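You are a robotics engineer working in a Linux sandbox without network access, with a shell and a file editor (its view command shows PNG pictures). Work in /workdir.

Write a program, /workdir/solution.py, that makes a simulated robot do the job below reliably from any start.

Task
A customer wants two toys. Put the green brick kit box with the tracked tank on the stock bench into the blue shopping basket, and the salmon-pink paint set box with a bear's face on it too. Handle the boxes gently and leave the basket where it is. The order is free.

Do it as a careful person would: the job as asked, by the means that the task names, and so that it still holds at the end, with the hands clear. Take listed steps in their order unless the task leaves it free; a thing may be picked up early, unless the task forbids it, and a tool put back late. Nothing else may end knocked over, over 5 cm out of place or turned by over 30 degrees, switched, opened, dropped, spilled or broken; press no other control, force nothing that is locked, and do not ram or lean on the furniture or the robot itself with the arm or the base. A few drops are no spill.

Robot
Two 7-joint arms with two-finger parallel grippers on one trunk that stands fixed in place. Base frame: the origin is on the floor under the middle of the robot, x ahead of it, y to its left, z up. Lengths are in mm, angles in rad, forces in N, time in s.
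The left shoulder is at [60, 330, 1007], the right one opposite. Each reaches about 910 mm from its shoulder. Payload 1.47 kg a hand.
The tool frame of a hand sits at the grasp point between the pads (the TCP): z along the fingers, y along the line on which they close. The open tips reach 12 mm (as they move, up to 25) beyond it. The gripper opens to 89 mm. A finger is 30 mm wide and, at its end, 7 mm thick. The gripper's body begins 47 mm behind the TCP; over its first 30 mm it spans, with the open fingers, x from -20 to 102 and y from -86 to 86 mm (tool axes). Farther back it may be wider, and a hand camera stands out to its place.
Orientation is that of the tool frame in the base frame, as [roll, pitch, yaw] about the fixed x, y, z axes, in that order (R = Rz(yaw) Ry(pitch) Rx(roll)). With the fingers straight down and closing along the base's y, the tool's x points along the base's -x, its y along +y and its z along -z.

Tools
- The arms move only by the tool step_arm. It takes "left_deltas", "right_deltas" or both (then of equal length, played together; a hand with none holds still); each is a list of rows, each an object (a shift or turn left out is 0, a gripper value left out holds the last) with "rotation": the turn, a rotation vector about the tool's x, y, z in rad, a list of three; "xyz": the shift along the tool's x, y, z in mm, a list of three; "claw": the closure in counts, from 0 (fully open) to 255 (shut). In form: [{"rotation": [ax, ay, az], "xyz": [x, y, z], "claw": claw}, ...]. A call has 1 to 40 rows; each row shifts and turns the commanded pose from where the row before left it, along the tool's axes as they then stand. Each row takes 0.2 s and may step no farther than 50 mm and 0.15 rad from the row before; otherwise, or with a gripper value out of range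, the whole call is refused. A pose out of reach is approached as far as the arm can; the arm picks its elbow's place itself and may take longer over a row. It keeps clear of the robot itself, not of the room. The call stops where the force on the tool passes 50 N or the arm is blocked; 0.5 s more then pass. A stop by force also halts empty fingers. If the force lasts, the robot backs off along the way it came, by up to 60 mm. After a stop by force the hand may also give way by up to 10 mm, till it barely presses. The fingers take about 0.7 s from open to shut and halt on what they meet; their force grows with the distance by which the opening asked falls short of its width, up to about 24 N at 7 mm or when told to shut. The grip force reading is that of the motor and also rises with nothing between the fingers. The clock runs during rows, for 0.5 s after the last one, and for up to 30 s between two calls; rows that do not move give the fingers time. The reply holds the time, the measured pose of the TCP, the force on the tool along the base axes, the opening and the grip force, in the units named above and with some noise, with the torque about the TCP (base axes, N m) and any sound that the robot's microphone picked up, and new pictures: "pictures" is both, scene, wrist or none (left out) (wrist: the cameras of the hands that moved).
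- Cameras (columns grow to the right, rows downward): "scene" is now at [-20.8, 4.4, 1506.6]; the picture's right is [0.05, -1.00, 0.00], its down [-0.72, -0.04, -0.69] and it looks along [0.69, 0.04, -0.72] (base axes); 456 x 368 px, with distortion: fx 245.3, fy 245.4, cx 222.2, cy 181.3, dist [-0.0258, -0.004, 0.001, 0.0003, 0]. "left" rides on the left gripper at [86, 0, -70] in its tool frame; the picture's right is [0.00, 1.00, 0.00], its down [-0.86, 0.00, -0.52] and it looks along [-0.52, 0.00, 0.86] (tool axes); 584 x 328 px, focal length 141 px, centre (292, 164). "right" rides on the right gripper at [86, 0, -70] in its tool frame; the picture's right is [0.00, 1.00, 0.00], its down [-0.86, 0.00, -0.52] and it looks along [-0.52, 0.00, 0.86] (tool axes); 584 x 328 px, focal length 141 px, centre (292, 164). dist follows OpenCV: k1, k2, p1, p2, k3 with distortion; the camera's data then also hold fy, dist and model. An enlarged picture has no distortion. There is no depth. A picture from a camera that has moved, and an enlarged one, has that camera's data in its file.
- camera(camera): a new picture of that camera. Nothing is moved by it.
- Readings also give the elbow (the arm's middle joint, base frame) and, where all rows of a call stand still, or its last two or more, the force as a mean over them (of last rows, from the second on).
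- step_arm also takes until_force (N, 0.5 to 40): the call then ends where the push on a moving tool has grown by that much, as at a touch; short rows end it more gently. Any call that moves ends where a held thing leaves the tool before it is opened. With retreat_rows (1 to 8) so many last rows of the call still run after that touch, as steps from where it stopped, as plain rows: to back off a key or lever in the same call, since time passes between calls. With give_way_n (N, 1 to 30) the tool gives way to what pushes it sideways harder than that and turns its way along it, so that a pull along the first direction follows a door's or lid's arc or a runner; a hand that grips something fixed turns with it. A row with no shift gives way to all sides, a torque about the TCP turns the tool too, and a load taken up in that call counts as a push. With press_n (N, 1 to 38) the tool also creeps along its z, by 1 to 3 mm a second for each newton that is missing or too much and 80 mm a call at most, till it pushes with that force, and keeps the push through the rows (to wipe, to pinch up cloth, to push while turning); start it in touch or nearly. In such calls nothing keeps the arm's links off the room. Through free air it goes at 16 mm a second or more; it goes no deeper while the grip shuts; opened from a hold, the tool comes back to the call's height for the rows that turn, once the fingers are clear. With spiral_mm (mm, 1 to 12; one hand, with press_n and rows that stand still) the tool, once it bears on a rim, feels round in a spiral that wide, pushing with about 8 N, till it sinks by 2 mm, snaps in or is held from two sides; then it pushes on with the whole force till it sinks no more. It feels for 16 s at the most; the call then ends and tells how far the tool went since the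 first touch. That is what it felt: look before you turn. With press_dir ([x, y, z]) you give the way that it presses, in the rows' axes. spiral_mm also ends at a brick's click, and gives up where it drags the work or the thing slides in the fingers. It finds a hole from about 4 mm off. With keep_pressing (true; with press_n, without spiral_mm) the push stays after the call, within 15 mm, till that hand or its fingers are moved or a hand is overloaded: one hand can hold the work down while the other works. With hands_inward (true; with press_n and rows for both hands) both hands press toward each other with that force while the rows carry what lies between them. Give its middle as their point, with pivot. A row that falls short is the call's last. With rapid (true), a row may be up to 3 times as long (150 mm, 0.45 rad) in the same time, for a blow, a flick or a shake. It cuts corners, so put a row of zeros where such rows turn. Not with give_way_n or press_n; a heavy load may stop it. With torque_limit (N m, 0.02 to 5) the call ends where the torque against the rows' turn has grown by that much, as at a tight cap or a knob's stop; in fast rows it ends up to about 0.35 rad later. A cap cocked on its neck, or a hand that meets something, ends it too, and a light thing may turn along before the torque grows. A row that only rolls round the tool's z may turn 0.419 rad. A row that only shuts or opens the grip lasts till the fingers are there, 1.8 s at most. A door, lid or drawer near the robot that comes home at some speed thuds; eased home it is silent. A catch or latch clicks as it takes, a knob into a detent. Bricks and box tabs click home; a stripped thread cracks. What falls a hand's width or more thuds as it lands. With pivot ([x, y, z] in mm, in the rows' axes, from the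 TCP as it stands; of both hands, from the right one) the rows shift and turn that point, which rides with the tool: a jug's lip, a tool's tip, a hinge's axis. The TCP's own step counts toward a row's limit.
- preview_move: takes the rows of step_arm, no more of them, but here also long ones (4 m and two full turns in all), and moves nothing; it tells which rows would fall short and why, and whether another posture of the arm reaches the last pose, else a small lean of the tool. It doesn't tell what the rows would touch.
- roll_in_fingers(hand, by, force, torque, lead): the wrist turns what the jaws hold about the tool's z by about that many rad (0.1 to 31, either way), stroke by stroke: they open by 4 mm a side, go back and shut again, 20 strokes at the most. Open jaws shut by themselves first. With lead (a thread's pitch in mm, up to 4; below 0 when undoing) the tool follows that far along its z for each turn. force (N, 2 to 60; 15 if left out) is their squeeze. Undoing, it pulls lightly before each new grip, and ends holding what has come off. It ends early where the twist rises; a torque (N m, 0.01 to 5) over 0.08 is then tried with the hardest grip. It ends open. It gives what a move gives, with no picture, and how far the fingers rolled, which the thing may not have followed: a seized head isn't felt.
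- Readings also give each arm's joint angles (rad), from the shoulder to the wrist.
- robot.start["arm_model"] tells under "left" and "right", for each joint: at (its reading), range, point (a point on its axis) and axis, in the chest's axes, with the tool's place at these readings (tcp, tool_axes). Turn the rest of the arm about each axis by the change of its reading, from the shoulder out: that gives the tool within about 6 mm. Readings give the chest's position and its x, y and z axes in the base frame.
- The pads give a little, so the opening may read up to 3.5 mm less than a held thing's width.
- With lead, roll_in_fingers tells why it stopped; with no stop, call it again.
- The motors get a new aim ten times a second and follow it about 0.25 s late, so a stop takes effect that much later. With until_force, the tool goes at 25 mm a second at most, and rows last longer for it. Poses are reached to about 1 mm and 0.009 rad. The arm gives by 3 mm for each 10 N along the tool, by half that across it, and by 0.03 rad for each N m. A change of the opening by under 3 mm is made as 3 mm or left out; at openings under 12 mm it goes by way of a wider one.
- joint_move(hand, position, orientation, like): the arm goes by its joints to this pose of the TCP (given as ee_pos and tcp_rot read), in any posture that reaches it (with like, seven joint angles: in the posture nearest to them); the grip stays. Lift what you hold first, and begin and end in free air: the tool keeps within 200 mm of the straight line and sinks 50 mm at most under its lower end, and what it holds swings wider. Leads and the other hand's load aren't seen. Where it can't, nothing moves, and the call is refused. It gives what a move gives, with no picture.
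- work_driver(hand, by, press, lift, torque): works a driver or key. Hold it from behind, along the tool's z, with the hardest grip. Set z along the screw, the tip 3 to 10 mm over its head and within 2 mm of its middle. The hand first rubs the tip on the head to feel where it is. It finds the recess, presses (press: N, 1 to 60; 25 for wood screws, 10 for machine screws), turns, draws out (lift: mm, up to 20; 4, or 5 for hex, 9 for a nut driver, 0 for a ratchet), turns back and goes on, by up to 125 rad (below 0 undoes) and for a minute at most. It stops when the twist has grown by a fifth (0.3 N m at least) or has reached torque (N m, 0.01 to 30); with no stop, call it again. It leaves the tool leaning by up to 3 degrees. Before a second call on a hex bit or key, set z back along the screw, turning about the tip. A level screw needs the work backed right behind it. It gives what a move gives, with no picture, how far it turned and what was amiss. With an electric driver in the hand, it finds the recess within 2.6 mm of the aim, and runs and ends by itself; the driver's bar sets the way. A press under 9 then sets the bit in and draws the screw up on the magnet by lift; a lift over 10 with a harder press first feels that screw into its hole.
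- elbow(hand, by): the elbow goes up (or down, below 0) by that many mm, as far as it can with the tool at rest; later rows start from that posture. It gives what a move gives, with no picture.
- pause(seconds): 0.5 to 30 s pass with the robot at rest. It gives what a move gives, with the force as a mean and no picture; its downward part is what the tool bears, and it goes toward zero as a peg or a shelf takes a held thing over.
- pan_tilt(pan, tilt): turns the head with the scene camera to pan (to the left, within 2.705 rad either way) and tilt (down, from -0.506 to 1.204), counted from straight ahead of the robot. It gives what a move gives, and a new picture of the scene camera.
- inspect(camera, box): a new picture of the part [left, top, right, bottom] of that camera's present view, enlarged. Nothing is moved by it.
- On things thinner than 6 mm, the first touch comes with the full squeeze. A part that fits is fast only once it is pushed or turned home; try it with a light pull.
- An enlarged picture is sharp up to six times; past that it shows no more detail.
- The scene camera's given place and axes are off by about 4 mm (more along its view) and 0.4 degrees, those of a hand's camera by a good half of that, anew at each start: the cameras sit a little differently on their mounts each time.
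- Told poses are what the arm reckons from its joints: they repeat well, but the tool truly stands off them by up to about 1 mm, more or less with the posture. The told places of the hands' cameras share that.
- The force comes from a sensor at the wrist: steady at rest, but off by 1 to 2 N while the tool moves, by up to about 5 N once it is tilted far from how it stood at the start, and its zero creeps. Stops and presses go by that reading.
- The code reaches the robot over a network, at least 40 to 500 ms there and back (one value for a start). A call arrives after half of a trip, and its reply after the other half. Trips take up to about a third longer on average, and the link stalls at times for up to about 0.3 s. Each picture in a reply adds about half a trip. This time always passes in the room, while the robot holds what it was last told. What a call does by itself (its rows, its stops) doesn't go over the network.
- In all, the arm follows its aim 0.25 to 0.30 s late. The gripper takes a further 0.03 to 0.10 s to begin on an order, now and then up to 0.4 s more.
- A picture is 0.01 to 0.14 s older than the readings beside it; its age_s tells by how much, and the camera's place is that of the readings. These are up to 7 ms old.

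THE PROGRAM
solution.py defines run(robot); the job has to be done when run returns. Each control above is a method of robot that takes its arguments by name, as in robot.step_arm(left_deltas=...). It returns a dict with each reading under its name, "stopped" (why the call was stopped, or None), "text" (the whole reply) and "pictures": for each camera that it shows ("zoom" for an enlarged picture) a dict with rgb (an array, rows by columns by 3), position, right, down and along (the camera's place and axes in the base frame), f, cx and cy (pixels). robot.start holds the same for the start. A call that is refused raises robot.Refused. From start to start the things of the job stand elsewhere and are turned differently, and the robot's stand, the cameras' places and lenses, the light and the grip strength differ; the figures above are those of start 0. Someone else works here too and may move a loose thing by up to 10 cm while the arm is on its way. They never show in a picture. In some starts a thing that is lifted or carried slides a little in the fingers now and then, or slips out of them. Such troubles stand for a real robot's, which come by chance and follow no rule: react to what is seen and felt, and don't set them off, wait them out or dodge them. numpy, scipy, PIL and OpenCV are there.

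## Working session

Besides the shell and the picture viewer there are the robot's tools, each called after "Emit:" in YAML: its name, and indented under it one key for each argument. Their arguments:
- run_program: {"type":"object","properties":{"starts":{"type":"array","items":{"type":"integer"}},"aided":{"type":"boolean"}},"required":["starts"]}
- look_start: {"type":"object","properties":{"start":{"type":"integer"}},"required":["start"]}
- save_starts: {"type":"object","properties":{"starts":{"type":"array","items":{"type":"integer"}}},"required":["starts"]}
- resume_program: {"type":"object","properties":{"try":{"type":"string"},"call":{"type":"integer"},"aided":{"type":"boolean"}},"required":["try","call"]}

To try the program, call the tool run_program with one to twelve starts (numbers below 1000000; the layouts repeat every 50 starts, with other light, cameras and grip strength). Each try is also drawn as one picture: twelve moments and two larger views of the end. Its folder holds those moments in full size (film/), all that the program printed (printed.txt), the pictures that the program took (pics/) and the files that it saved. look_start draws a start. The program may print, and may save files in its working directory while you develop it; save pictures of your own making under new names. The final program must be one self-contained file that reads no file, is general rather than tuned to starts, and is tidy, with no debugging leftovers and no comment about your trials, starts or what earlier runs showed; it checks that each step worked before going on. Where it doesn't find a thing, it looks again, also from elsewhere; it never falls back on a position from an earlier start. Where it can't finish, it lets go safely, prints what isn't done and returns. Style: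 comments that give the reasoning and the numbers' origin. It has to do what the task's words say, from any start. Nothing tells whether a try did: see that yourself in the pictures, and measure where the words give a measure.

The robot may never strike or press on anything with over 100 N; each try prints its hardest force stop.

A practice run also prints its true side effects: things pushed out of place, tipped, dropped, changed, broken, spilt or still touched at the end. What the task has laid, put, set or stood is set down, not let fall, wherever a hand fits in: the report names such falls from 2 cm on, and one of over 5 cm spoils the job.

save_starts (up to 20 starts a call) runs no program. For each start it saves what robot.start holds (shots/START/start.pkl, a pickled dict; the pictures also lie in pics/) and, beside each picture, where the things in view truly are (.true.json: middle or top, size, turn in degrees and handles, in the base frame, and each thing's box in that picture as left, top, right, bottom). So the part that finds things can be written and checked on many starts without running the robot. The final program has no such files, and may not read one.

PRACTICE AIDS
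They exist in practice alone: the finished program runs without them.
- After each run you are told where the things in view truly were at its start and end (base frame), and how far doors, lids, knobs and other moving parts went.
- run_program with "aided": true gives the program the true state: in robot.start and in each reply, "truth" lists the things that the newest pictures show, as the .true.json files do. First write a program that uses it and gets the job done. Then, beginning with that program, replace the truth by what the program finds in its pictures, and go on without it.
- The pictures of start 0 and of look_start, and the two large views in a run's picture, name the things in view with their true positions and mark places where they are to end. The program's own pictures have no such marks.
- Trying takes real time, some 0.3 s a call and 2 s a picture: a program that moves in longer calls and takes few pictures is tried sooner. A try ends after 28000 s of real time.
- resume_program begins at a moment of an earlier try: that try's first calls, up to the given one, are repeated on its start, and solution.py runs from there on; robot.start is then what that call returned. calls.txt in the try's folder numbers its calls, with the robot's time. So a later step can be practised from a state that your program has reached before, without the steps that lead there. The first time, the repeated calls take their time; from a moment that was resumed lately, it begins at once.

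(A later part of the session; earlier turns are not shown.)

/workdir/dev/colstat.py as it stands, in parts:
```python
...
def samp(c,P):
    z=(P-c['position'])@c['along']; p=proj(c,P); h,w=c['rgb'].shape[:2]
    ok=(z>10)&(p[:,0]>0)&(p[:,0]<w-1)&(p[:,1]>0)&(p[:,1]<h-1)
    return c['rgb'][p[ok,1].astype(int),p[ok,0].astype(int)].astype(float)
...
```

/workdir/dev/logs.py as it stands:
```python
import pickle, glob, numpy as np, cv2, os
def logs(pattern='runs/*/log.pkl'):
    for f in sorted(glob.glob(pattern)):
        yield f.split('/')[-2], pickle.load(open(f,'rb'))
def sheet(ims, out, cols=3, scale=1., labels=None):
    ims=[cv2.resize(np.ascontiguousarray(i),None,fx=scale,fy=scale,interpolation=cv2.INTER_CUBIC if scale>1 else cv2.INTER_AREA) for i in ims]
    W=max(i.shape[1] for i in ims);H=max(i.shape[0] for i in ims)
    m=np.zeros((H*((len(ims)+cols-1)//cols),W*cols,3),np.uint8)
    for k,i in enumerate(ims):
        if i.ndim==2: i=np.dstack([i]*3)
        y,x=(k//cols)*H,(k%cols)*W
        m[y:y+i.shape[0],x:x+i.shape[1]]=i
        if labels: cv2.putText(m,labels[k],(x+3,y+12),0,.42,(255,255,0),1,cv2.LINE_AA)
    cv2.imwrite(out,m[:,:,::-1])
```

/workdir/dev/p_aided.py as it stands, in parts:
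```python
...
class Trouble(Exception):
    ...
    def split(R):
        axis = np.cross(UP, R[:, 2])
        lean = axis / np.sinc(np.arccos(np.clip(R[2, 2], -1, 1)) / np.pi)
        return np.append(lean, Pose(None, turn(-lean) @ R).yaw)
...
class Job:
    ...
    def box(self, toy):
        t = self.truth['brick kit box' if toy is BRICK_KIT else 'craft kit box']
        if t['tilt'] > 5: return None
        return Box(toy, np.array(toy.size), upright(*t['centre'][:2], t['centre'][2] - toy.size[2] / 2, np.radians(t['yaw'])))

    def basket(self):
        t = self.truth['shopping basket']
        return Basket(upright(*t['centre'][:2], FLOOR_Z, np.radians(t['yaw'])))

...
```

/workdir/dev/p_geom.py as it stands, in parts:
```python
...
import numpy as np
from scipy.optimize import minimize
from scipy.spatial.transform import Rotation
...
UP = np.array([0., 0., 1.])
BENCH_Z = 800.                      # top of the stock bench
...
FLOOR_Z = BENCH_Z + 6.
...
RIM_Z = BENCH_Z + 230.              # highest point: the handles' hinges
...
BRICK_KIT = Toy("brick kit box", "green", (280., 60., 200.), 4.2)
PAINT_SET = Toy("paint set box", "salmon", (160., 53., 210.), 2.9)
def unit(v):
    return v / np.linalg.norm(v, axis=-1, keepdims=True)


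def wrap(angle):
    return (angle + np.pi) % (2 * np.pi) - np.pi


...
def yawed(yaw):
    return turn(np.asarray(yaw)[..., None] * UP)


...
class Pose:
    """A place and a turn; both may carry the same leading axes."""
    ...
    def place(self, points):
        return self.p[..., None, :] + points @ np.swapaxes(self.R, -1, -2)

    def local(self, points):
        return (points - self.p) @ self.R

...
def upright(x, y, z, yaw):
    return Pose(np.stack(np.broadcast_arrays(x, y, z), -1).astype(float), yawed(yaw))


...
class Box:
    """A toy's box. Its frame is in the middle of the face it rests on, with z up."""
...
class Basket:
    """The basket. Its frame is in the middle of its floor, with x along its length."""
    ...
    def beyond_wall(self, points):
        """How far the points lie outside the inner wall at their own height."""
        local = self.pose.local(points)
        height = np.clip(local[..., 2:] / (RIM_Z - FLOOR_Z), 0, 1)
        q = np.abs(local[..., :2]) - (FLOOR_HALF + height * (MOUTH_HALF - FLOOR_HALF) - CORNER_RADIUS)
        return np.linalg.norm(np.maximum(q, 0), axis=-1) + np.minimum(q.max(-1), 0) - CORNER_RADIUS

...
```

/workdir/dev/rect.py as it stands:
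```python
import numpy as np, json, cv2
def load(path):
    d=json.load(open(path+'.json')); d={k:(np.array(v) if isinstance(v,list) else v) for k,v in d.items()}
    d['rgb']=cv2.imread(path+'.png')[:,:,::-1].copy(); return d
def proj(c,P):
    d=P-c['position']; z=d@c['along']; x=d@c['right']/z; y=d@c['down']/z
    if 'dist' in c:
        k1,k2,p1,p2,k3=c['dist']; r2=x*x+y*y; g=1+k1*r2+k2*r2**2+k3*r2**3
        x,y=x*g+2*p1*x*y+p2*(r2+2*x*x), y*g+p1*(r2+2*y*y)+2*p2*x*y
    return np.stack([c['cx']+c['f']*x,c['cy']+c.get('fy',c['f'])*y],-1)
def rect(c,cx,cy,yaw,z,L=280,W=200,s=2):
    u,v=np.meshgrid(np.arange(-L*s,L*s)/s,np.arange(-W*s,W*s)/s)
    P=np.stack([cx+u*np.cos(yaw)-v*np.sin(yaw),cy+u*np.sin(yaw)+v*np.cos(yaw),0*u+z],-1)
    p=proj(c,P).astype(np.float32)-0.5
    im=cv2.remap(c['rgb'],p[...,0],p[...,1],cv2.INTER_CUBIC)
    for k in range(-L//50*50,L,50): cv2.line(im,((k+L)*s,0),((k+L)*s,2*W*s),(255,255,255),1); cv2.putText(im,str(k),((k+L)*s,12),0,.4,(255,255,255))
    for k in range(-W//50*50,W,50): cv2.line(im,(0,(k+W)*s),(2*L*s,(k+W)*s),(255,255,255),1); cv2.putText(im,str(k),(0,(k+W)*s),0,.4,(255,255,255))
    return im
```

View /workdir/pics/v1.png

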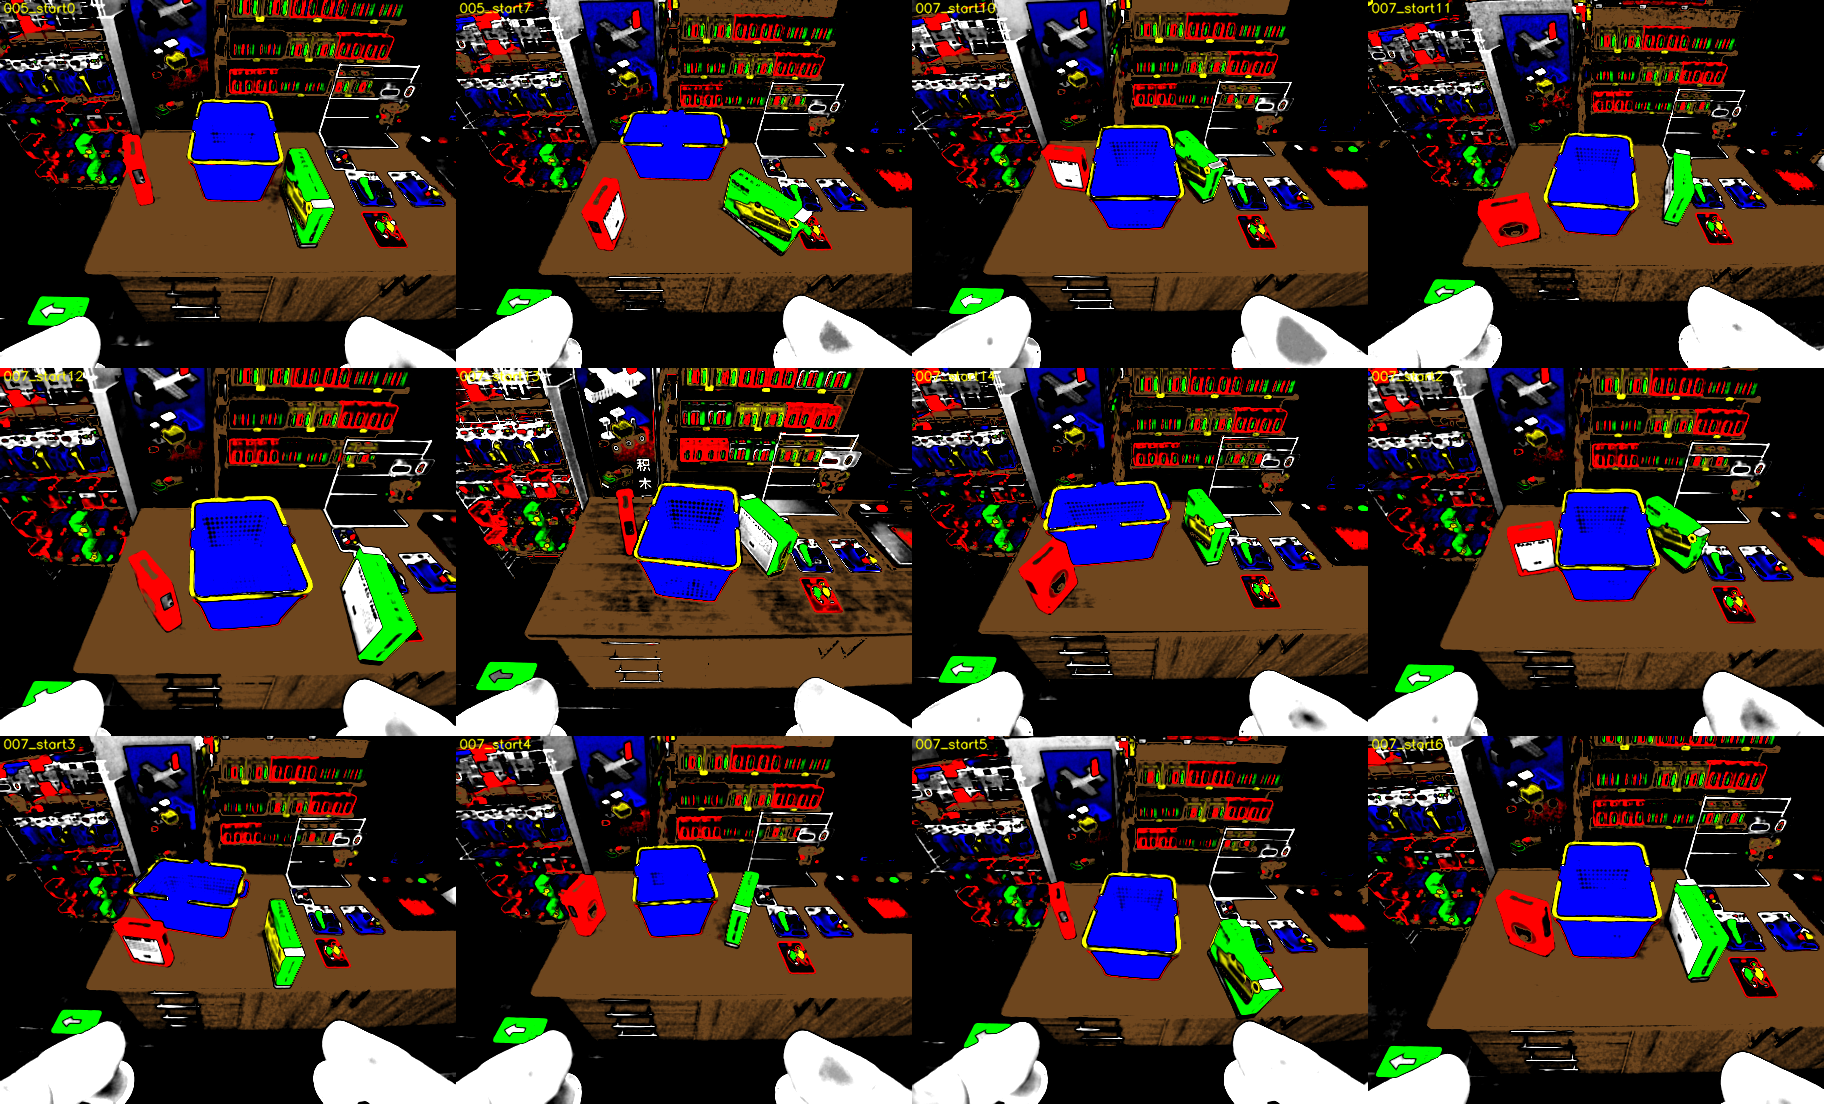

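View /workdir/pics/v2.png

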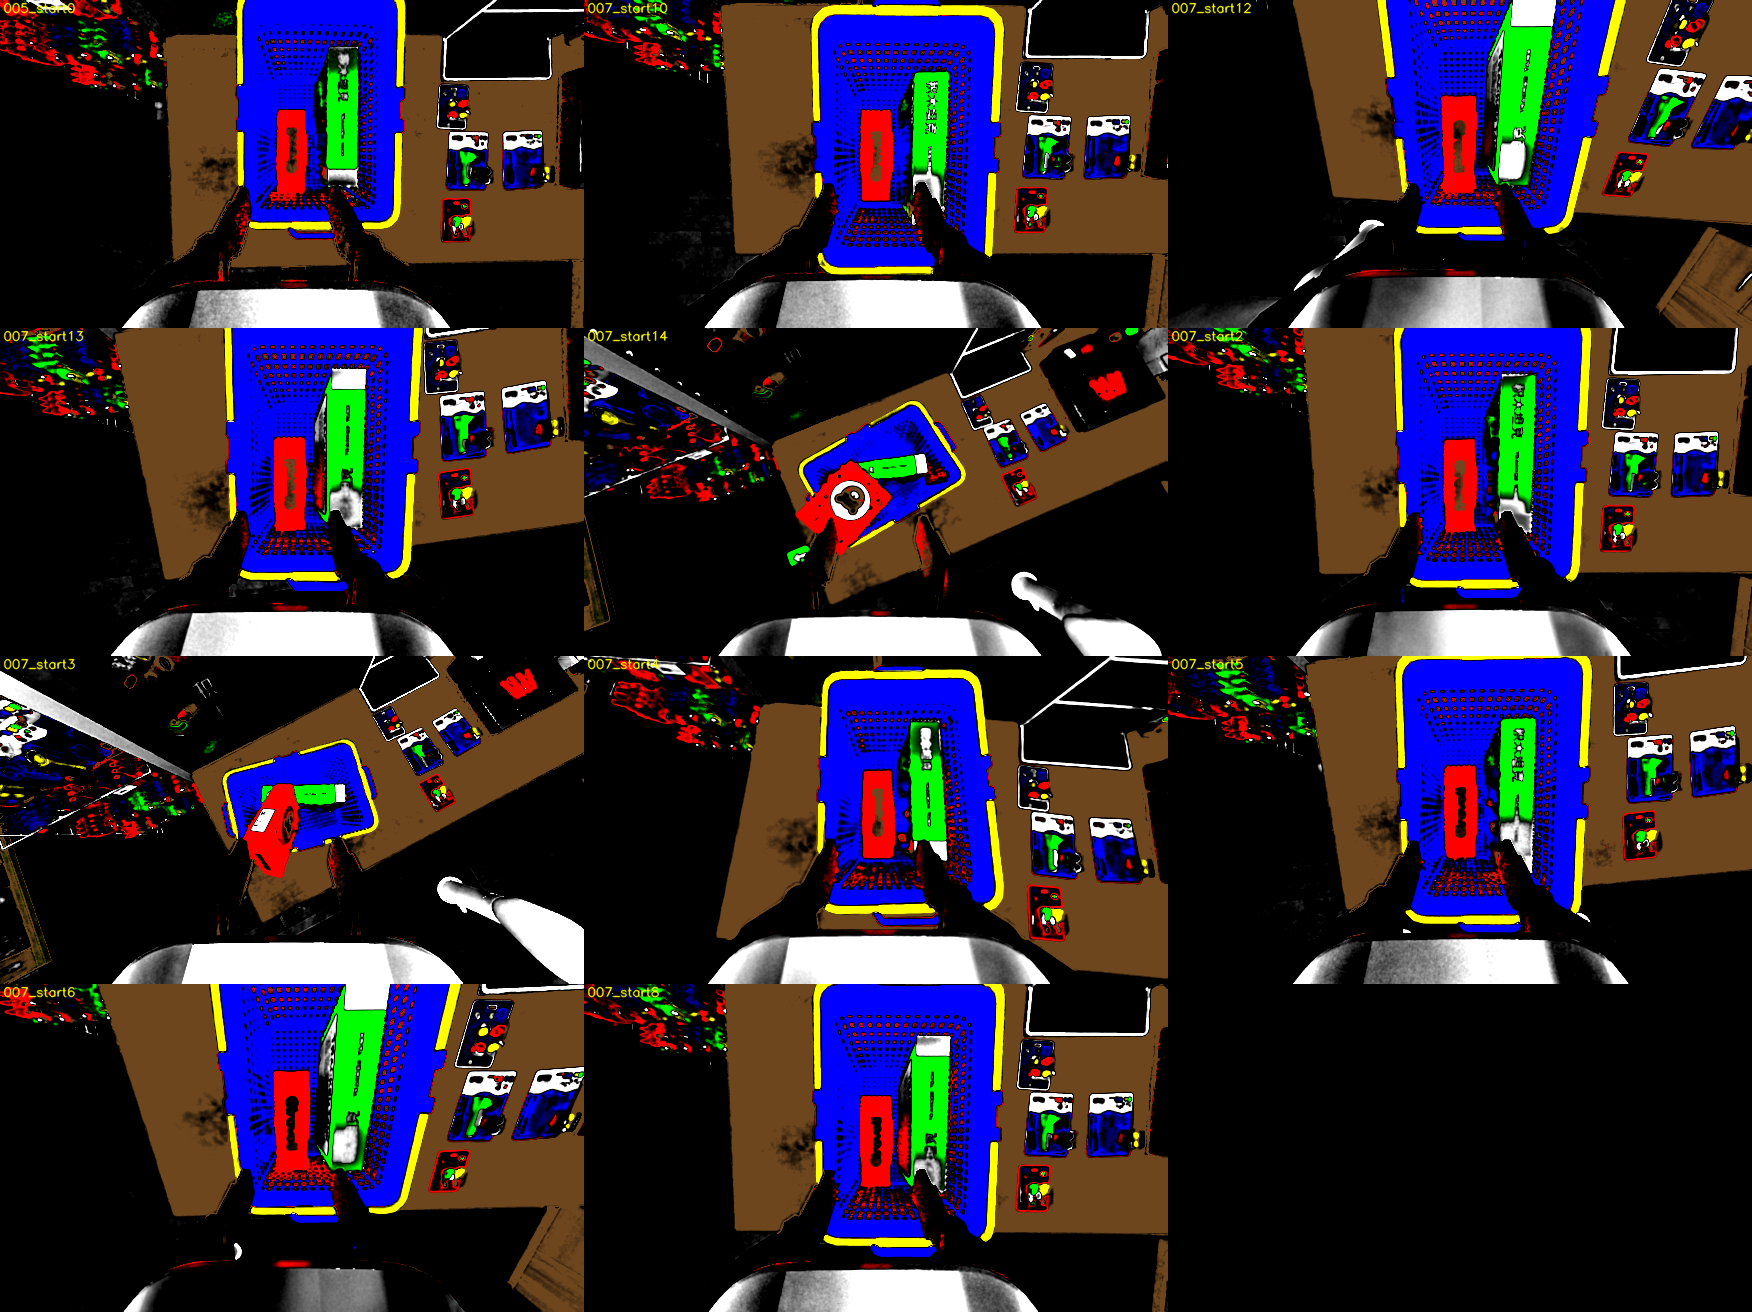

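```bash
cd /workdir && sed -i 's/^from scipy.optimize import minimize/from scipy.optimize import differential_evolution/' dev/p_geom.py && cat > dev/p_see.py <<'EOF'


# ---------------------------------------------------------------------------
# Seeing
# ---------------------------------------------------------------------------
WORK_AREA = np.array([[280., -650.], [1020., 560.]])     # corners of the bench top that matters
WOOD = np.array([.28, -.52])
HANDLE_Z, HANDLE_HALF, HANDLE_CORNER = BENCH_Z + 221., np.array([218., 147.]), 28.


def ramp(x, zero, one):
    return np.clip((x - zero) / (one - zero), 0, 1)


def within(xy, area):
    return ((xy > area[0]) & (xy < area[1])).all(-1)


class View:
    """A picture as a bundle of rays, each with the share of each colour that it sees."""

    def __init__(self, picture):
        rgb = cv2.GaussianBlur(picture["rgb"].astype(np.float32), (0, 0), .6)
        rows, columns = np.indices(rgb.shape[:2]) + .5
        lens = np.array([[picture["f"], 0, picture["cx"]], [0, picture.get("fy", picture["f"]), picture["cy"]], [0, 0, 1]])
        flat = cv2.undistortPoints(np.dstack([columns, rows]).reshape(-1, 1, 2), lens, picture.get("dist"))[:, 0]
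        self.origin = np.asarray(picture["position"], float)
        self.rays = unit(flat @ [picture["right"], picture["down"]] + picture["along"])

        log, bright = np.log(rgb + 4), rgb.mean(-1)
        chroma = log[..., [0, 2]] - log[..., [1]]
        on_bench = within(self.at_height(BENCH_Z)[:, :2], WORK_AREA).reshape(bright.shape) & (bright > 70)
        wood, wood_bright = WOOD, 130.
        for radius in (.28, .15, .08):
            alike = on_bench & (np.linalg.norm(chroma - wood, axis=-1) < radius)
            if alike.mean() > .03:
                wood, wood_bright = np.median(chroma[alike], 0), np.median(bright[alike])
        red, blue = np.moveaxis(chroma - wood + WOOD, -1, 0)
        lit = ramp(rgb.max(-1), 20, 35)
        colours = {
            "green": ramp(red, -.08, -.22) * ramp(blue, -.08, -.22) * lit,
            "salmon": ramp(red + blue, -.1, .04) * ramp(red, .18, .28) * ramp(blue, -.02, -.12) * ramp(rgb[..., 0], 50, 80),
            "yellow": ramp(red + blue, -.38, -.58) * ramp(red, -.1, -.02) * ramp(red, .3, .22) * ramp(bright, 50, 90),
            "blue": ramp(blue, .1, .4) * ramp(red, -.3, -.15),
            "wood": ramp(np.hypot(red - WOOD[0], (blue - WOOD[1]) / 1.3), .17, .09) * lit,
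            "white": ramp(np.hypot(red - .04, (blue + .1) / 1.3), .14, .08) * ramp(bright / wood_bright, .85, 1.1),
        }
        colours["salmon"] = cv2.morphologyEx(colours["salmon"], cv2.MORPH_OPEN, np.ones((3, 3)))
        if "dist" not in picture:
            for share in colours.values():
                share[272:] = 0
        self.colours = {name: share.ravel() for name, share in colours.items()}

    def at_height(self, z, chosen=slice(None)):
        """Where the rays come down to z; far away for those that don't."""
        rays = self.rays[chosen]
        return self.origin + rays * ((z - self.origin[2]) / np.minimum(rays[:, 2], -1e-3))[:, None]


def some(chosen, count):
    """Up to count of the chosen indices, the same ones each time."""
    return np.random.default_rng(0).permutation(np.flatnonzero(chosen))[:count]


def best_of(score, guesses, spread, rounds=30):
    """The parameters with the highest score, bred from the best guesses."""
    guesses = guesses[np.argsort(-score(guesses))[:40]]
    bounds = np.stack([guesses.min(0) - spread, guesses.max(0) + spread], 1)
    found = differential_evolution(lambda x: -score(x.T), bounds, init=guesses, maxiter=rounds, tol=0, polish=False,
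                                   vectorized=True, updating="deferred", strategy="randtobest1bin", recombination=.9, seed=0)
    return found.x, -found.fun


def scattered(middle, spread, count):
    return middle + np.random.default_rng(0).uniform(-1, 1, (count, len(spread))) * spread


def meeting(size, poses, origin, rays):
    """For each pose of a box and each ray, how far along it the box begins; inf if it misses."""
    start = np.einsum("ni,nik->kn", origin - poses.p, poses.R) - (UP * size / 2)[:, None]
    pace = 1 / (poses.R.transpose(2, 0, 1).astype(np.float32) @ rays.T.astype(np.float32) + np.float32(1e-9))
    middle, half = pace * -start[..., None].astype(np.float32), np.abs(pace) * np.float32(size / 2)[:, None, None]
    enter, leave = (middle - half).max(0), (middle + half).min(0)
    return np.where(leave > np.maximum(enter, 0), enter, np.inf)


def basket_depth(basket, origin, rays):
    """How far along each ray the basket's wall or floor is; 0 for rays that miss it."""
    heights = np.linspace(RIM_Z, FLOOR_Z, 29)
    depths = (heights - origin[2]) / np.minimum(rays[:, 2:], -1e-3)
    beyond = basket.beyond_wall(origin + rays[:, None] * depths[..., None])
    met = (np.abs(beyond - 5) < 18) | (np.sign(beyond) != np.sign(beyond[:, :1]))
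    met[:, -1] |= beyond[:, -1] < 0
    return np.where(met.any(1), depths[np.arange(len(rays)), met.argmax(1)], 0)


class Evidence:
    """What a view says for and against a toy's box covering each of some rays."""

    def __init__(self, view, toy, basket, chosen, count):
        colours = view.colours
        weight = colours[toy.colour] + .4 * colours["white"] - colours["wood"] - colours["blue"] - colours["yellow"] * (toy is PAINT_SET)
        chosen = chosen & (np.abs(weight) > .05)
        taken = some(chosen, count)
        self.origin, self.rays = view.origin, view.rays[taken]
        self.weight = (weight[taken] * chosen.sum() / max(len(taken), 1)).astype(np.float32)
        # The basket speaks against a box only where the box would be in front of it.
        self.depth = np.full(len(taken), 1e4, np.float32)
        of_basket = (colours["blue"] + colours["yellow"])[taken] > .3
        self.depth[of_basket] = basket_depth(basket, self.origin, self.rays[of_basket])

    def score(self, size, poses):
        return np.concatenate([(meeting(size, poses[k:k + 50], self.origin, self.rays) < self.depth) @ self.weight
                               for k in range(0, len(poses.p), 50)])


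def rays_near(view, box, margin):
    grown = Pose(box.pose.p - margin * box.pose.R[:, 2], box.pose.R)
    return np.isfinite(meeting(box.size + 2 * margin, grown[None], view.origin, view.rays)[0])


def support(view, box):
    """The share of the box's outline that shows its colour, and the share that shows the bench instead."""
    covered = rays_near(view, box, 0.)
    count = max(covered.sum(), 1)
    return view.colours[box.toy.colour][covered].sum() / count, view.colours["wood"][covered].sum() / count, count


def find_box(views, toy, basket):
    size = np.array(toy.size)
    seeds, evidence = [], []
    rng = np.random.default_rng(0)
    for view in views:
        over_bench = within(view.at_height(BENCH_Z + 100)[:, :2], WORK_AREA + [[-100], [100]])
        own = some(over_bench & (view.colours[toy.colour] > .5), 600)
        seeds.append(view.at_height(BENCH_Z + rng.uniform(60, 160, len(own)), own)[:, :2])
        evidence.append(Evidence(view, toy, basket, over_bench, 5000))
    seeds = np.concatenate(seeds)
    seeds = seeds[within(seeds, WORK_AREA)]
    poses = lambda x: upright(x[:, 0], x[:, 1], BENCH_Z, x[:, 2])
    guesses = np.c_[seeds, rng.uniform(0, np.pi, len(seeds))]
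    k = sum(e.score(size, poses(guesses)) for e in evidence).argmax()
    return refit_box(views, Box(toy, size, poses(guesses)[k]), basket, 60., np.pi / 2)


def refit_box(views, box, basket, reach, swing):
    evidence = [Evidence(view, box.toy, basket, rays_near(view, box, reach + 20), 3000) for view in views]
    poses = lambda x: Pose(box.pose.p + x * [1, 1, 0], yawed(x[:, 2]) @ box.pose.R)
    spread = np.array([reach, reach, swing])
    x, _ = best_of(lambda x: sum(e.score(box.size, poses(x)) for e in evidence), scattered(0, spread, 400), spread / 2)
    return replace(box, pose=poses(x[None])[0])


def off_handle(poses, points):
    """For each pose of the basket, how far each point lies from the line of the folded handles."""
    q = np.abs((points - poses.p[:, None, :2]) @ poses.R[:, :2, :2]) - (HANDLE_HALF - HANDLE_CORNER)
    return np.abs(np.linalg.norm(np.maximum(q, 0), axis=-1) + np.minimum(q.max(-1), 0) - HANDLE_CORNER)


def find_basket(view, near=None):
    at = view.at_height(HANDLE_Z)[:, :2]
    yellow = view.colours["yellow"] > .5
    # One point for each 6 mm square, so that the near side counts no more than the far one.
    points = np.unique(np.round(at[yellow & within(at, WORK_AREA + [[-200], [200]])] / 4), axis=0) * 4
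    if near is None:
        blue = view.at_height(BENCH_Z + 130)[view.colours["blue"] > .5, :2]
        middle, spread = np.append(np.median(blue[within(blue, WORK_AREA)], 0), 0), np.array([90, 90, np.pi / 2])
    else:
        middle, spread = np.append(near.pose.p[:2], near.pose.yaw), np.array([25, 25, .08])
    points = points[some(np.linalg.norm(points - middle[:2], axis=1) < 270 + spread[0], 1500)]
    poses = lambda x: upright(x[:, 0], x[:, 1], FLOOR_Z, x[:, 2])
    def score(x):
        off = off_handle(poses(x), points)
        return (1 / (1 + (off / 12) ** 2)).sum(1)
    x, s = best_of(score, scattered(middle, spread, 600), spread / 2)
    return Basket(poses(x[None])[0]), s, len(points)
EOF
cat > dev/t_see.py <<'EOF'
import sys,time; sys.path.insert(0,'dev')
from logs import *
exec(open('dev/p_geom.py').read()+open('dev/p_see.py').read())
np.set_printoptions(precision=1,suppress=True)
NAME={BRICK_KIT:'brick kit box',PAINT_SET:'craft kit box'}
def tbox(T,toy):
    t=T[NAME[toy]]; return Box(toy,np.array(toy.size),upright(*t['centre'][:2],t['centre'][2]-toy.size[2]/2,np.radians(t['yaw'])))
def tbasket(T):
    t=T['shopping basket']; return Basket(upright(*t['centre'][:2],FLOOR_Z,np.radians(t['yaw'])))
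def err(a,b,local=False):
    d=a.pose.p-b.pose.p
    if local: d=d@b.pose.R
    return '%5.1f %5.1f %5.1f°'%(d[0],d[1],np.degrees(wrap(2*(a.pose.yaw-b.pose.yaw))/2))
if __name__=='__main__':
  for n,L in logs():
    e=L[1]; t0=time.time(); v=View(e['pictures']['scene']); t1=time.time()
    k,s,m=find_basket(v); out=f'{n[9:]:3s} basket {err(k,tbasket(e["truth"]))} {s:.0f}/{m}'; t2=time.time()
    for toy in NAME:
        b=find_box([v],toy,k); out+=f' | {err(b,tbox(e["truth"],toy))} %.2f %.2f %4d'%support(v,b)
    print(out,'  %.2f %.2f %.2f'%(t1-t0,t2-t1,time.time()-t2))
EOF
python3 dev/t_see.py
```

```text
0   basket  -4.5  -3.7  -0.4° 449/661 |  -5.8  -3.9  -0.1° 0.53 0.01 3471 |  -1.4   4.2  -0.3° 0.82 0.04 1206   0.06 0.16 0.25
7   basket  -5.0   3.9   1.0° 258/333 |   3.0   2.4   0.5° 0.50 0.02 4176 |  -2.9   3.5   1.8° 0.57 0.04 2167   0.06 0.07 0.25
10  basket   1.0  -5.3  -0.2° 369/600 |  24.4 -14.2   3.6° 0.51 0.00 2381 |  -4.3  -2.2   0.6° 0.44 0.02 1724   0.05 0.11 0.26
11  basket   1.5  -2.3  -0.7° 464/603 |   9.1  -7.9   0.7° 0.67 0.00 1734 |   2.4   3.8  -2.0° 0.82 0.05 2364   0.05 0.11 0.27
12  basket   1.6  -3.2   0.4° 701/905 |   4.3  -5.9  -0.7° 0.53 0.00 5795 |  -2.2  -5.8   0.7° 0.76 0.13 2188   0.05 0.15 0.27
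13  basket  -1.2   3.0  -0.4° 536/650 |   6.8  -0.2  -2.0° 0.44 0.00 3211 |   5.8   4.1  -1.6° 0.71 0.06  953   0.06 0.14 0.29
14  basket   6.1  -3.6   0.3° 466/695 |  57.2 -27.6   1.3° 0.54 0.02 2255 |   2.2  -4.1  -0.3° 0.81 0.04 2720   0.05 0.12 0.25
2   basket  -1.4  -0.0   0.3° 501/760 |   4.9  -1.3  -0.3° 0.48 0.00 3178 |  -3.8  -1.5  -1.4° 0.43 0.02 2243   0.05 0.14 0.25
3   basket  16.3  -5.3  -0.5° 234/343 |   8.8  -6.2  -0.2° 0.52 0.01 2463 |  10.9  -0.8   1.1° 0.51 0.01 2090   0.05 0.07 0.25
4   basket   9.6   0.8   0.8° 297/423 |  13.9  -5.1  -0.7° 0.75 0.00 1217 |   7.5   0.5  -2.1° 0.85 0.05 1764   0.05 0.08 0.24
5   basket   1.6  -3.9   0.3° 533/746 |  12.2 -14.6  -1.1° 0.56 0.01 4134 |   7.1   3.0   0.1° 0.81 0.02  840   0.06 0.13 0.26
6   basket   4.5  -6.9   0.5° 645/801 |  13.7 -14.1   0.1° 0.53 0.00 4035 |  -0.2  -8.5   1.6° 0.79 0.05 2703   0.07 0.17 0.25
8   basket   4.0  -0.8  -0.5° 613/786 |   5.3  -4.8  -0.6° 0.44 0.00 4543 |   5.8   2.4  -0.7° 0.83 0.04 2371   0.05 0.14 0.25
9   basket   6.7  -8.6   0.2° 372/537 |  22.3 -13.0  -0.5° 0.57 0.00 1439 |   7.3  -9.0  -0.2° 0.44 0.06 1767   0.05 0.10 0.26
```

```bash
cd /workdir && cat >> dev/logs.py <<'EOF'
from rect import proj
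def draw(c, boxes, scale=3, crop=None):
    im=cv2.resize(c['rgb'],None,fx=scale,fy=scale,interpolation=cv2.INTER_CUBIC)
    pts=[]
    for b,col in boxes:
        g=np.array([[x,y,z] for x in(-.5,.5) for y in(-.5,.5) for z in(0,1)])*b.size
        P=b.pose.place(g)
        for i in range(8):
            for j in (1,2,4):
                if not i&j:
                    Q=P[i]+np.linspace(0,1,30)[:,None]*(P[i+j]-P[i]); Q=Q[(Q-c['position'])@c['along']>15]
                    if len(Q)<2: continue
                    q=proj(c,Q)*scale-.5; pts.append(q)
                    cv2.polylines(im,[(q*8).astype(np.int32)],False,col,1,cv2.LINE_AA,3)
    if crop:
        m=np.concatenate(pts).mean(0).astype(int); x=int(np.clip(m[0]-crop//2,0,im.shape[1]-crop)); y=int(np.clip(m[1]-crop//2,0,im.shape[0]-crop)); im=im[y:y+crop,x:x+crop]
    return im
EOF
python3 - <<'EOF'
import sys; sys.path.insert(0,'dev')
from t_see import *
ims=[];lab=[]
for n,L in logs():
    if n[9:] not in ('10','14','9','5'): continue
    e=L[1]; c=e['pictures']['scene']; v=View(c); k=find_basket(v)[0]; b=find_box([v],BRICK_KIT,k)
    ims.append(draw(c,[(b,(255,0,255)),(tbox(e['truth'],BRICK_KIT),(0,255,255))],4,440)); lab.append(n)
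sheet(ims,'pics/v1.png',4,1.,lab)
EOF
```

```text
(no output)
```

View /workdir/pics/v1.png

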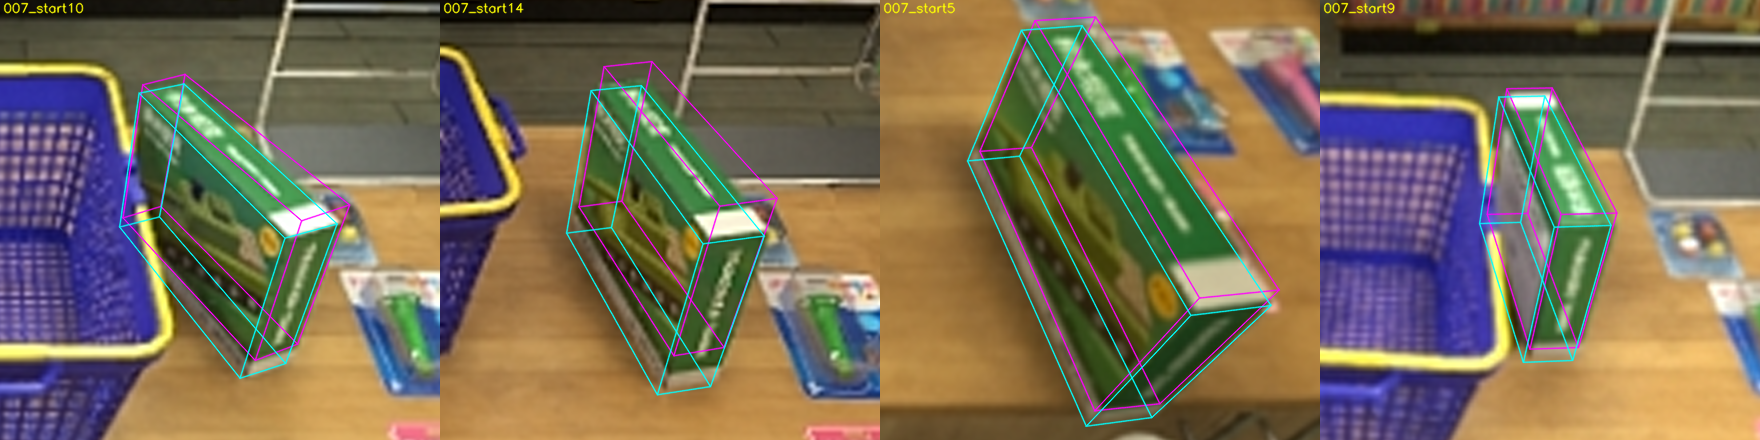

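```bash
cd /workdir && python3 - <<'EOF'
s=open('dev/p_see.py').read()
s=s.replace('''    enter, leave = (middle - half).max(0), (middle + half).min(0)
    return np.where(leave > np.maximum(enter, 0), enter, np.inf)
''','''    planes = middle - half
    enter, leave = planes.max(0), (middle + half).min(0)
    return np.where(leave > np.maximum(enter, 0), enter, np.inf), enter == planes[2]
''')
s=s.replace('''view.origin, view.rays)[0])''','''view.origin, view.rays)[0][0])''')
a=s.index('class Evidence'); b=s.index('def rays_near')
s=s[:a]+'''class Evidence:
    """What a view says for and against a toy's box covering each of some rays."""

    def __init__(self, view, toy, basket, chosen, count):
        taken = some(chosen, count)
        seen = {name: share[taken] for name, share in view.colours.items()}
        own, of_basket = seen[toy.colour], seen["blue"] + seen["yellow"] * (toy is PAINT_SET)
        rest = np.clip(1 - own - seen["wood"] - of_basket - seen["white"] - seen["dark"], 0, 1)
        pixels = chosen.sum() / max(len(taken), 1)
        self.origin, self.rays = view.origin, view.rays[taken]
        self.on_side = pixels * (own + W[0] * seen["white"] + W[1] * rest - seen["wood"] - of_basket)
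        self.on_top = self.on_side - pixels * W[2] * rest
        # The basket speaks against a box only where the box would be in front of it.
        self.depth = np.full(len(taken), 1e4, np.float32)
        of_basket = seen["blue"] + seen["yellow"] > .3
        self.depth[of_basket] = basket_depth(basket, self.origin, self.rays[of_basket])

    def score(self, size, poses):
        scores = []
        for k in range(0, len(poses.p), 50):
            depth, top = meeting(size, poses[k:k + 50], self.origin, self.rays)
            scores.append(np.where(depth < self.depth, np.where(top, self.on_top, self.on_side), 0).sum(1))
        return np.concatenate(scores)


W = [.4, .2, .9]
'''+s[b:]
s=s.replace('''        if "dist" not in picture:
            for share in colours.values():
                share[272:] = 0
''','''        colours["dark"] = ramp(rgb.max(-1), 55, 35)
        if "dist" not in picture:
            for name, share in colours.items():
                share[272:] = name == "dark"
''')
open('dev/p_see.py','w').write(s)
EOF
python3 dev/t_see.py
```

```text
0   basket  -4.5  -3.7  -0.4° 449/661 |  -3.6  -1.6   0.5° 0.53 0.02 3477 |  -2.3   3.6  -0.8° 0.81 0.04 1225   0.08 0.13 0.30
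7   basket  -5.0   3.9   1.0° 258/333 |  -1.1   5.1   0.4° 0.49 0.02 4197 |  -2.7   1.6   1.4° 0.56 0.03 2170   0.07 0.07 0.31
10  basket   1.0  -5.3  -0.2° 369/600 |   8.3  -7.5   0.3° 0.51 0.00 2359 |  -5.6  -2.6   1.1° 0.44 0.02 1729   0.06 0.13 0.38
11  basket   1.5  -2.3  -0.7° 464/603 |   0.5  -2.9   0.4° 0.66 0.00 1750 |   0.4   1.6  -0.0° 0.81 0.05 2371   0.08 0.14 0.39
12  basket   1.6  -3.2   0.4° 701/905 |   1.9  -4.2  -0.4° 0.53 0.00 5841 |  -4.5  -6.9   0.4° 0.76 0.13 2184   0.08 0.19 0.39
13  basket  -1.2   3.0  -0.4° 536/650 |  -0.8   6.2   1.3° 0.42 0.00 3326 |   7.0   5.5  -2.0° 0.71 0.06  959   0.12 0.16 0.37
14  basket   6.1  -3.6   0.3° 466/695 |  52.5 -18.3   3.7° 0.53 0.03 2316 |   1.7  -3.4  -1.2° 0.81 0.05 2735   0.08 0.16 0.40
2   basket  -1.4  -0.0   0.3° 501/760 |   0.7   1.8  -1.3° 0.48 0.00 3175 |  -3.5  -1.3   0.0° 0.43 0.02 2247   0.08 0.17 0.41
3   basket  16.3  -5.3  -0.5° 234/343 |   9.7  -7.3   0.2° 0.52 0.01 2475 |  10.9  -3.8   2.1° 0.51 0.01 2103   0.08 0.10 0.41
4   basket   9.6   0.8   0.8° 297/423 |  12.0  -4.5  -0.5° 0.75 0.00 1223 |   8.4   1.9  -4.5° 0.84 0.05 1791   0.08 0.11 0.40
5   basket   1.6  -3.9   0.3° 533/746 |   6.8  -5.0  -1.8° 0.55 0.01 4124 |  -0.7  -1.3   0.1° 0.80 0.02  847   0.07 0.15 0.35
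6   basket   4.5  -6.9   0.5° 645/801 |   5.3  -9.2   0.8° 0.52 0.00 4112 |   1.2  -7.4   1.2° 0.79 0.05 2693   0.08 0.17 0.45
8   basket   4.0  -0.8  -0.5° 613/786 |   2.1  -0.0  -0.4° 0.43 0.00 4557 |   7.4   4.1  -3.2° 0.82 0.04 2375   0.08 0.18 0.37
9   basket   6.7  -8.6   0.2° 372/537 |   9.8 -10.9  -0.3° 0.56 0.00 1473 |   8.3  -9.2  -1.5° 0.44 0.06 1777   0.06 0.10 0.31
```

```bash
cd /workdir && python3 - <<'EOF'
s=open('dev/p_see.py').read()
s=s.replace('''    return refit_box(views, Box(toy, size, poses(guesses)[k]), basket, 60., np.pi / 2)''','''    box = refit_box(views, Box(toy, size, poses(guesses)[k]), basket, 110., np.pi / 2)
    return refit_box(views, box, basket, 25., .2)''')
open('dev/p_see.py','w').write(s)
EOF
python3 dev/t_see.py
cat > dev/t_hand.py <<'EOF'
import sys; sys.path.insert(0,'dev')
from t_see import *
rng=np.random.default_rng(1)
for n,L in logs():
    for e in L:
        w=e['tag'].split()
        if w[0] not in sys.argv[1:] or 'scene' in e['pictures']: continue
        toy=BRICK_KIT if w[1]=='green' else PAINT_SET
        v=View(next(iter(e['pictures'].values()))); T=e['truth']; tk=tbasket(T); tb=tbox(T,toy)
        k,s,m=find_basket(v,Basket(Pose(tk.pose.p+[8,-8,0],tk.pose.R)))
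        b=refit_box([v],replace(tb,pose=tb.pose@upright(12,-8,0,.05)),tk,25.,.2)
        print(f'{n[9:]:3s}{e["tag"]:13s} basket {err(k,tk)} {s:4.0f}/{m:4d} | {err(b,tb,True)} %.2f %.2f %4d'%support(v,b))
EOF
python3 dev/t_hand.py hover
```

```text
0   basket  -4.5  -3.7  -0.4° 449/661 |  -4.6  -2.2   1.1° 0.52 0.02 3516 |  -2.6   4.0  -0.5° 0.82 0.04 1215   0.08 0.13 0.52
7   basket  -5.0   3.9   1.0° 258/333 |   0.2   4.1   0.1° 0.49 0.02 4192 |  -3.2   3.1   1.7° 0.56 0.04 2169   0.07 0.07 0.57
10  basket   1.0  -5.3  -0.2° 369/600 |   5.3  -5.5   0.9° 0.51 0.00 2380 |  -4.4  -3.0   0.6° 0.44 0.02 1724   0.07 0.12 0.52
11  basket   1.5  -2.3  -0.7° 464/603 |   5.6  -5.2   0.9° 0.66 0.00 1754 |   1.3   3.3  -1.4° 0.82 0.05 2370   0.07 0.13 0.55
12  basket   1.6  -3.2   0.4° 701/905 |   1.5  -3.2  -0.0° 0.53 0.00 5861 |  -3.6  -6.5   0.5° 0.76 0.13 2185   0.08 0.22 0.62
13  basket  -1.2   3.0  -0.4° 536/650 |   0.3   4.2  -0.9° 0.43 0.00 3265 |   6.2   4.9  -1.5° 0.72 0.05  953   0.07 0.12 0.51
14  basket   6.1  -3.6   0.3° 466/695 |  17.9 -10.6   0.2° 0.56 0.02 2329 |   3.8  -2.9  -0.6° 0.81 0.05 2722   0.06 0.13 0.57
2   basket  -1.4  -0.0   0.3° 501/760 |   1.2   2.6  -1.4° 0.48 0.00 3172 |  -3.7  -1.2  -1.3° 0.43 0.02 2245   0.07 0.13 0.54
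3   basket  16.3  -5.3  -0.5° 234/343 |   9.6  -4.9  -0.1° 0.52 0.01 2455 |   9.5  -2.2  -0.9° 0.51 0.01 2072   0.07 0.08 0.56
4   basket   9.6   0.8   0.8° 297/423 |   9.5  -2.7  -1.1° 0.74 0.00 1224 |   5.6  -0.7  -1.9° 0.85 0.05 1764   0.07 0.09 0.50
5   basket   1.6  -3.9   0.3° 533/746 |   5.0  -5.8  -0.4° 0.55 0.01 4191 |   3.6   1.0   0.4° 0.81 0.01  837   0.07 0.15 0.54
6   basket   4.5  -6.9   0.5° 645/801 |   6.0  -9.7   1.1° 0.52 0.00 4129 |  -0.7  -8.6   1.8° 0.78 0.05 2706   0.06 0.15 0.54
8   basket   4.0  -0.8  -0.5° 613/786 |  -0.7   0.9  -1.1° 0.43 0.00 4564 |   4.1   3.0  -3.2° 0.82 0.04 2388   0.07 0.16 0.69
9   basket   6.7  -8.6   0.2° 372/537 |   9.7 -11.0  -0.2° 0.56 0.00 1475 |   4.0 -10.1  -1.5° 0.44 0.06 1781   0.07 0.11 0.63
0  hover green   basket  -1.1  -2.4  -0.2°  493/ 569 |   2.1   1.0  -0.4° 0.72 0.00 8700
0  hover salmon  basket  -4.1  -1.6  -0.5°  278/ 466 |  -1.9   1.8  -0.0° 0.82 0.04 4800
7  hover green   basket  -4.5  -1.9   0.1°  374/ 443 |  -0.6   2.2   0.4° 0.69 0.00 6379
7  hover salmon  basket -29.5  29.1  -6.9°    0/   5 |   0.4   0.4   0.9° 0.83 0.09 4071
7  hover salmon  basket -29.4  28.1  -6.9°    1/   8 |   0.6  -0.2   0.3° 0.79 0.17 4076
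7  hover salmon  basket -29.5  28.8  -6.9°    0/   2 |   0.5  -0.6  -0.3° 0.84 0.05 4084
10 hover green   basket  -3.1  -0.1   0.2°  236/ 313 |   2.5  -3.3   0.0° 0.71 0.01 9295
10 hover salmon  basket   1.4   3.1  -0.4°  269/ 301 |  -1.0   0.7  -0.3° 0.82 0.09 2571
11 hover green   basket  -3.1  -3.5   0.1°  256/ 293 |  -0.8  -1.4   0.5° 0.73 0.00 9098
11 hover green   basket  -3.8  -4.2   0.4°  263/ 301 |   0.9  -1.3   0.3° 0.73 0.00 9156
11 hover green   basket  -3.6  -3.9   0.4°  302/ 358 |  -0.5  -0.8   0.3° 0.73 0.00 9355
11 hover green   basket  -3.4  -3.7   0.4°  320/ 370 |   0.9  -0.7   0.5° 0.74 0.01 9120
11 hover salmon  basket  10.1  11.9   4.0°   74/  81 |   2.9   2.3   0.4° 0.85 0.03 5135
11 hover salmon  basket  12.6  15.1   5.0°   63/  69 |   3.4   1.7  -0.1° 0.84 0.04 5156
11 hover salmon  basket  13.6  16.9   5.5°   61/  67 |   2.8   1.5   0.3° 0.84 0.03 5240
12 hover green   basket  -1.2  -8.0   0.7°  345/ 398 |  -3.4  -3.5  -0.3° 0.65 0.00 10811
12 hover salmon  basket  -1.1   0.9   0.1°  236/ 268 |  -1.0   0.4   0.3° 0.83 0.06 5122
13 hover green   basket   2.5  -2.5  -0.6°  243/ 281 |   0.5  -1.1   0.0° 0.73 0.00 9102
13 hover salmon  basket   4.1   0.7  -0.2°  328/ 373 |   0.8   1.7  -0.3° 0.83 0.00 4723
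14 hover green   basket   4.4   2.5  -0.3°  768/ 983 |  -1.4   0.6  -0.3° 0.71 0.00 6351
14 hover salmon  basket  -6.1   1.3  -0.1°  182/ 203 |  -4.4  -0.4  -0.1° 0.84 0.02 4837
2  hover green   basket   4.0  -0.9  -0.0°  263/ 331 |  -2.0   0.2   0.2° 0.71 0.00 9286
2  hover salmon  basket  -2.4   1.5  -0.1°  474/ 660 |   0.2  -0.1   0.5° 0.83 0.01 4656
3  hover green   basket  -2.8  -4.7   0.0°  279/ 318 |  -2.2  -1.9  -0.2° 0.70 0.02 8281
3  hover salmon  basket   7.0   7.7   1.8°  360/ 536 |   1.8   1.8   0.5° 0.81 0.06 4832
4  hover green   basket  -5.0  -5.2   0.7°  397/ 498 |   4.3   0.8   0.3° 0.68 0.00 8633
4  hover salmon  basket  -1.8  -2.3   0.2°  389/ 674 |   1.2  -0.7  -0.5° 0.82 0.01 4135
5  hover green   basket   0.7  -1.6   0.4°  221/ 253 |   0.1  -1.2   0.1° 0.77 0.00 10860
5  hover salmon  basket   6.2  -4.5   0.5°  291/ 337 |  -0.2  -1.3  -0.3° 0.84 0.01 4671
6  hover green   basket  -2.4  -3.7   0.3°  326/ 384 |  -1.3  -0.8   0.3° 0.73 0.00 9401
6  hover salmon  basket  -2.3  -1.0   0.7°  277/ 312 |  -0.2   0.6   0.1° 0.83 0.00 5423
8  hover green   basket  -1.4  -0.6   0.1°  328/ 378 |  -0.3  -0.6  -0.6° 0.75 0.00 9143
8  hover salmon  basket  -5.3  -0.6  -0.3°  193/ 237 |  -1.3   0.4  -1.1° 0.83 0.00 4630
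9  hover green   basket  -1.3  -3.6   0.8°  443/ 530 |   0.4  -0.2   0.6° 0.72 0.01 8192
9  hover green   basket  -1.0  -4.8   0.9°  456/ 550 |   0.3  -0.5   0.6° 0.71 0.01 8233
9  hover salmon  basket  -1.3   2.5   0.6°  419/ 480 |  -0.9   0.1  -0.3° 0.84 0.01 4680
```

```bash
cd /workdir && cat > dev/t_handle.py <<'EOF'
import sys; sys.path.insert(0,'dev')
from t_see import *
from scipy.optimize import minimize
D=[]
for n,L in logs():
    for e in L:
        w=e['tag'].split()
        if w[0] not in ('hover','up','over','off') or 'scene' in e['pictures']: continue
        v=View(next(iter(e['pictures'].values()))); tk=tbasket(e['truth'])
        ch=np.flatnonzero(v.colours['yellow']>.5); at=v.at_height(HANDLE_Z,ch)[:,:2]
        ok=off_handle(tk.pose[None],at)[0]<30
        if ok.sum()<300: continue
        ch=np.random.default_rng(0).choice(ch[ok],300,p=(lambda w:w/w.sum())(1/np.abs(v.rays[ch[ok],2])**2))
        D.append((np.tile(tk.pose.local(v.origin)+[0,0,FLOOR_Z],(300,1)),v.rays[ch]@tk.pose.R))
O=np.concatenate([d[0] for d in D]);Rr=np.concatenate([d[1] for d in D])
def res(x):
    p=(O+Rr*((x[0]-O[:,2])/Rr[:,2])[:,None])[:,:2]
    q=np.abs(p)-(x[1:3]-x[3]); return np.linalg.norm(np.maximum(q,0),axis=-1)+np.minimum(q.max(-1),0)-x[3],p
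r=minimize(lambda x:np.mean(np.log1p((res(x)[0]/12)**2)),[1021,218,147,28],method='Nelder-Mead'); print(len(D),r.x,r.fun)
d,p=res(r.x); print(np.percentile(d,[5,25,50,75,95]))
im=np.zeros((800,1100,3),np.uint8)
for a in p: cv2.circle(im,(int(a[0]*2+550),int(a[1]*2+400)),0,(0,255,255))
cv2.imwrite('pics/v1.png',im)
EOF
python3 dev/t_handle.py
```

```text
112 [1021.8  219.7  149.7   30.5] 0.14980214963163377
[-8.2 -3.5 -0.   3.5  8.2]
```

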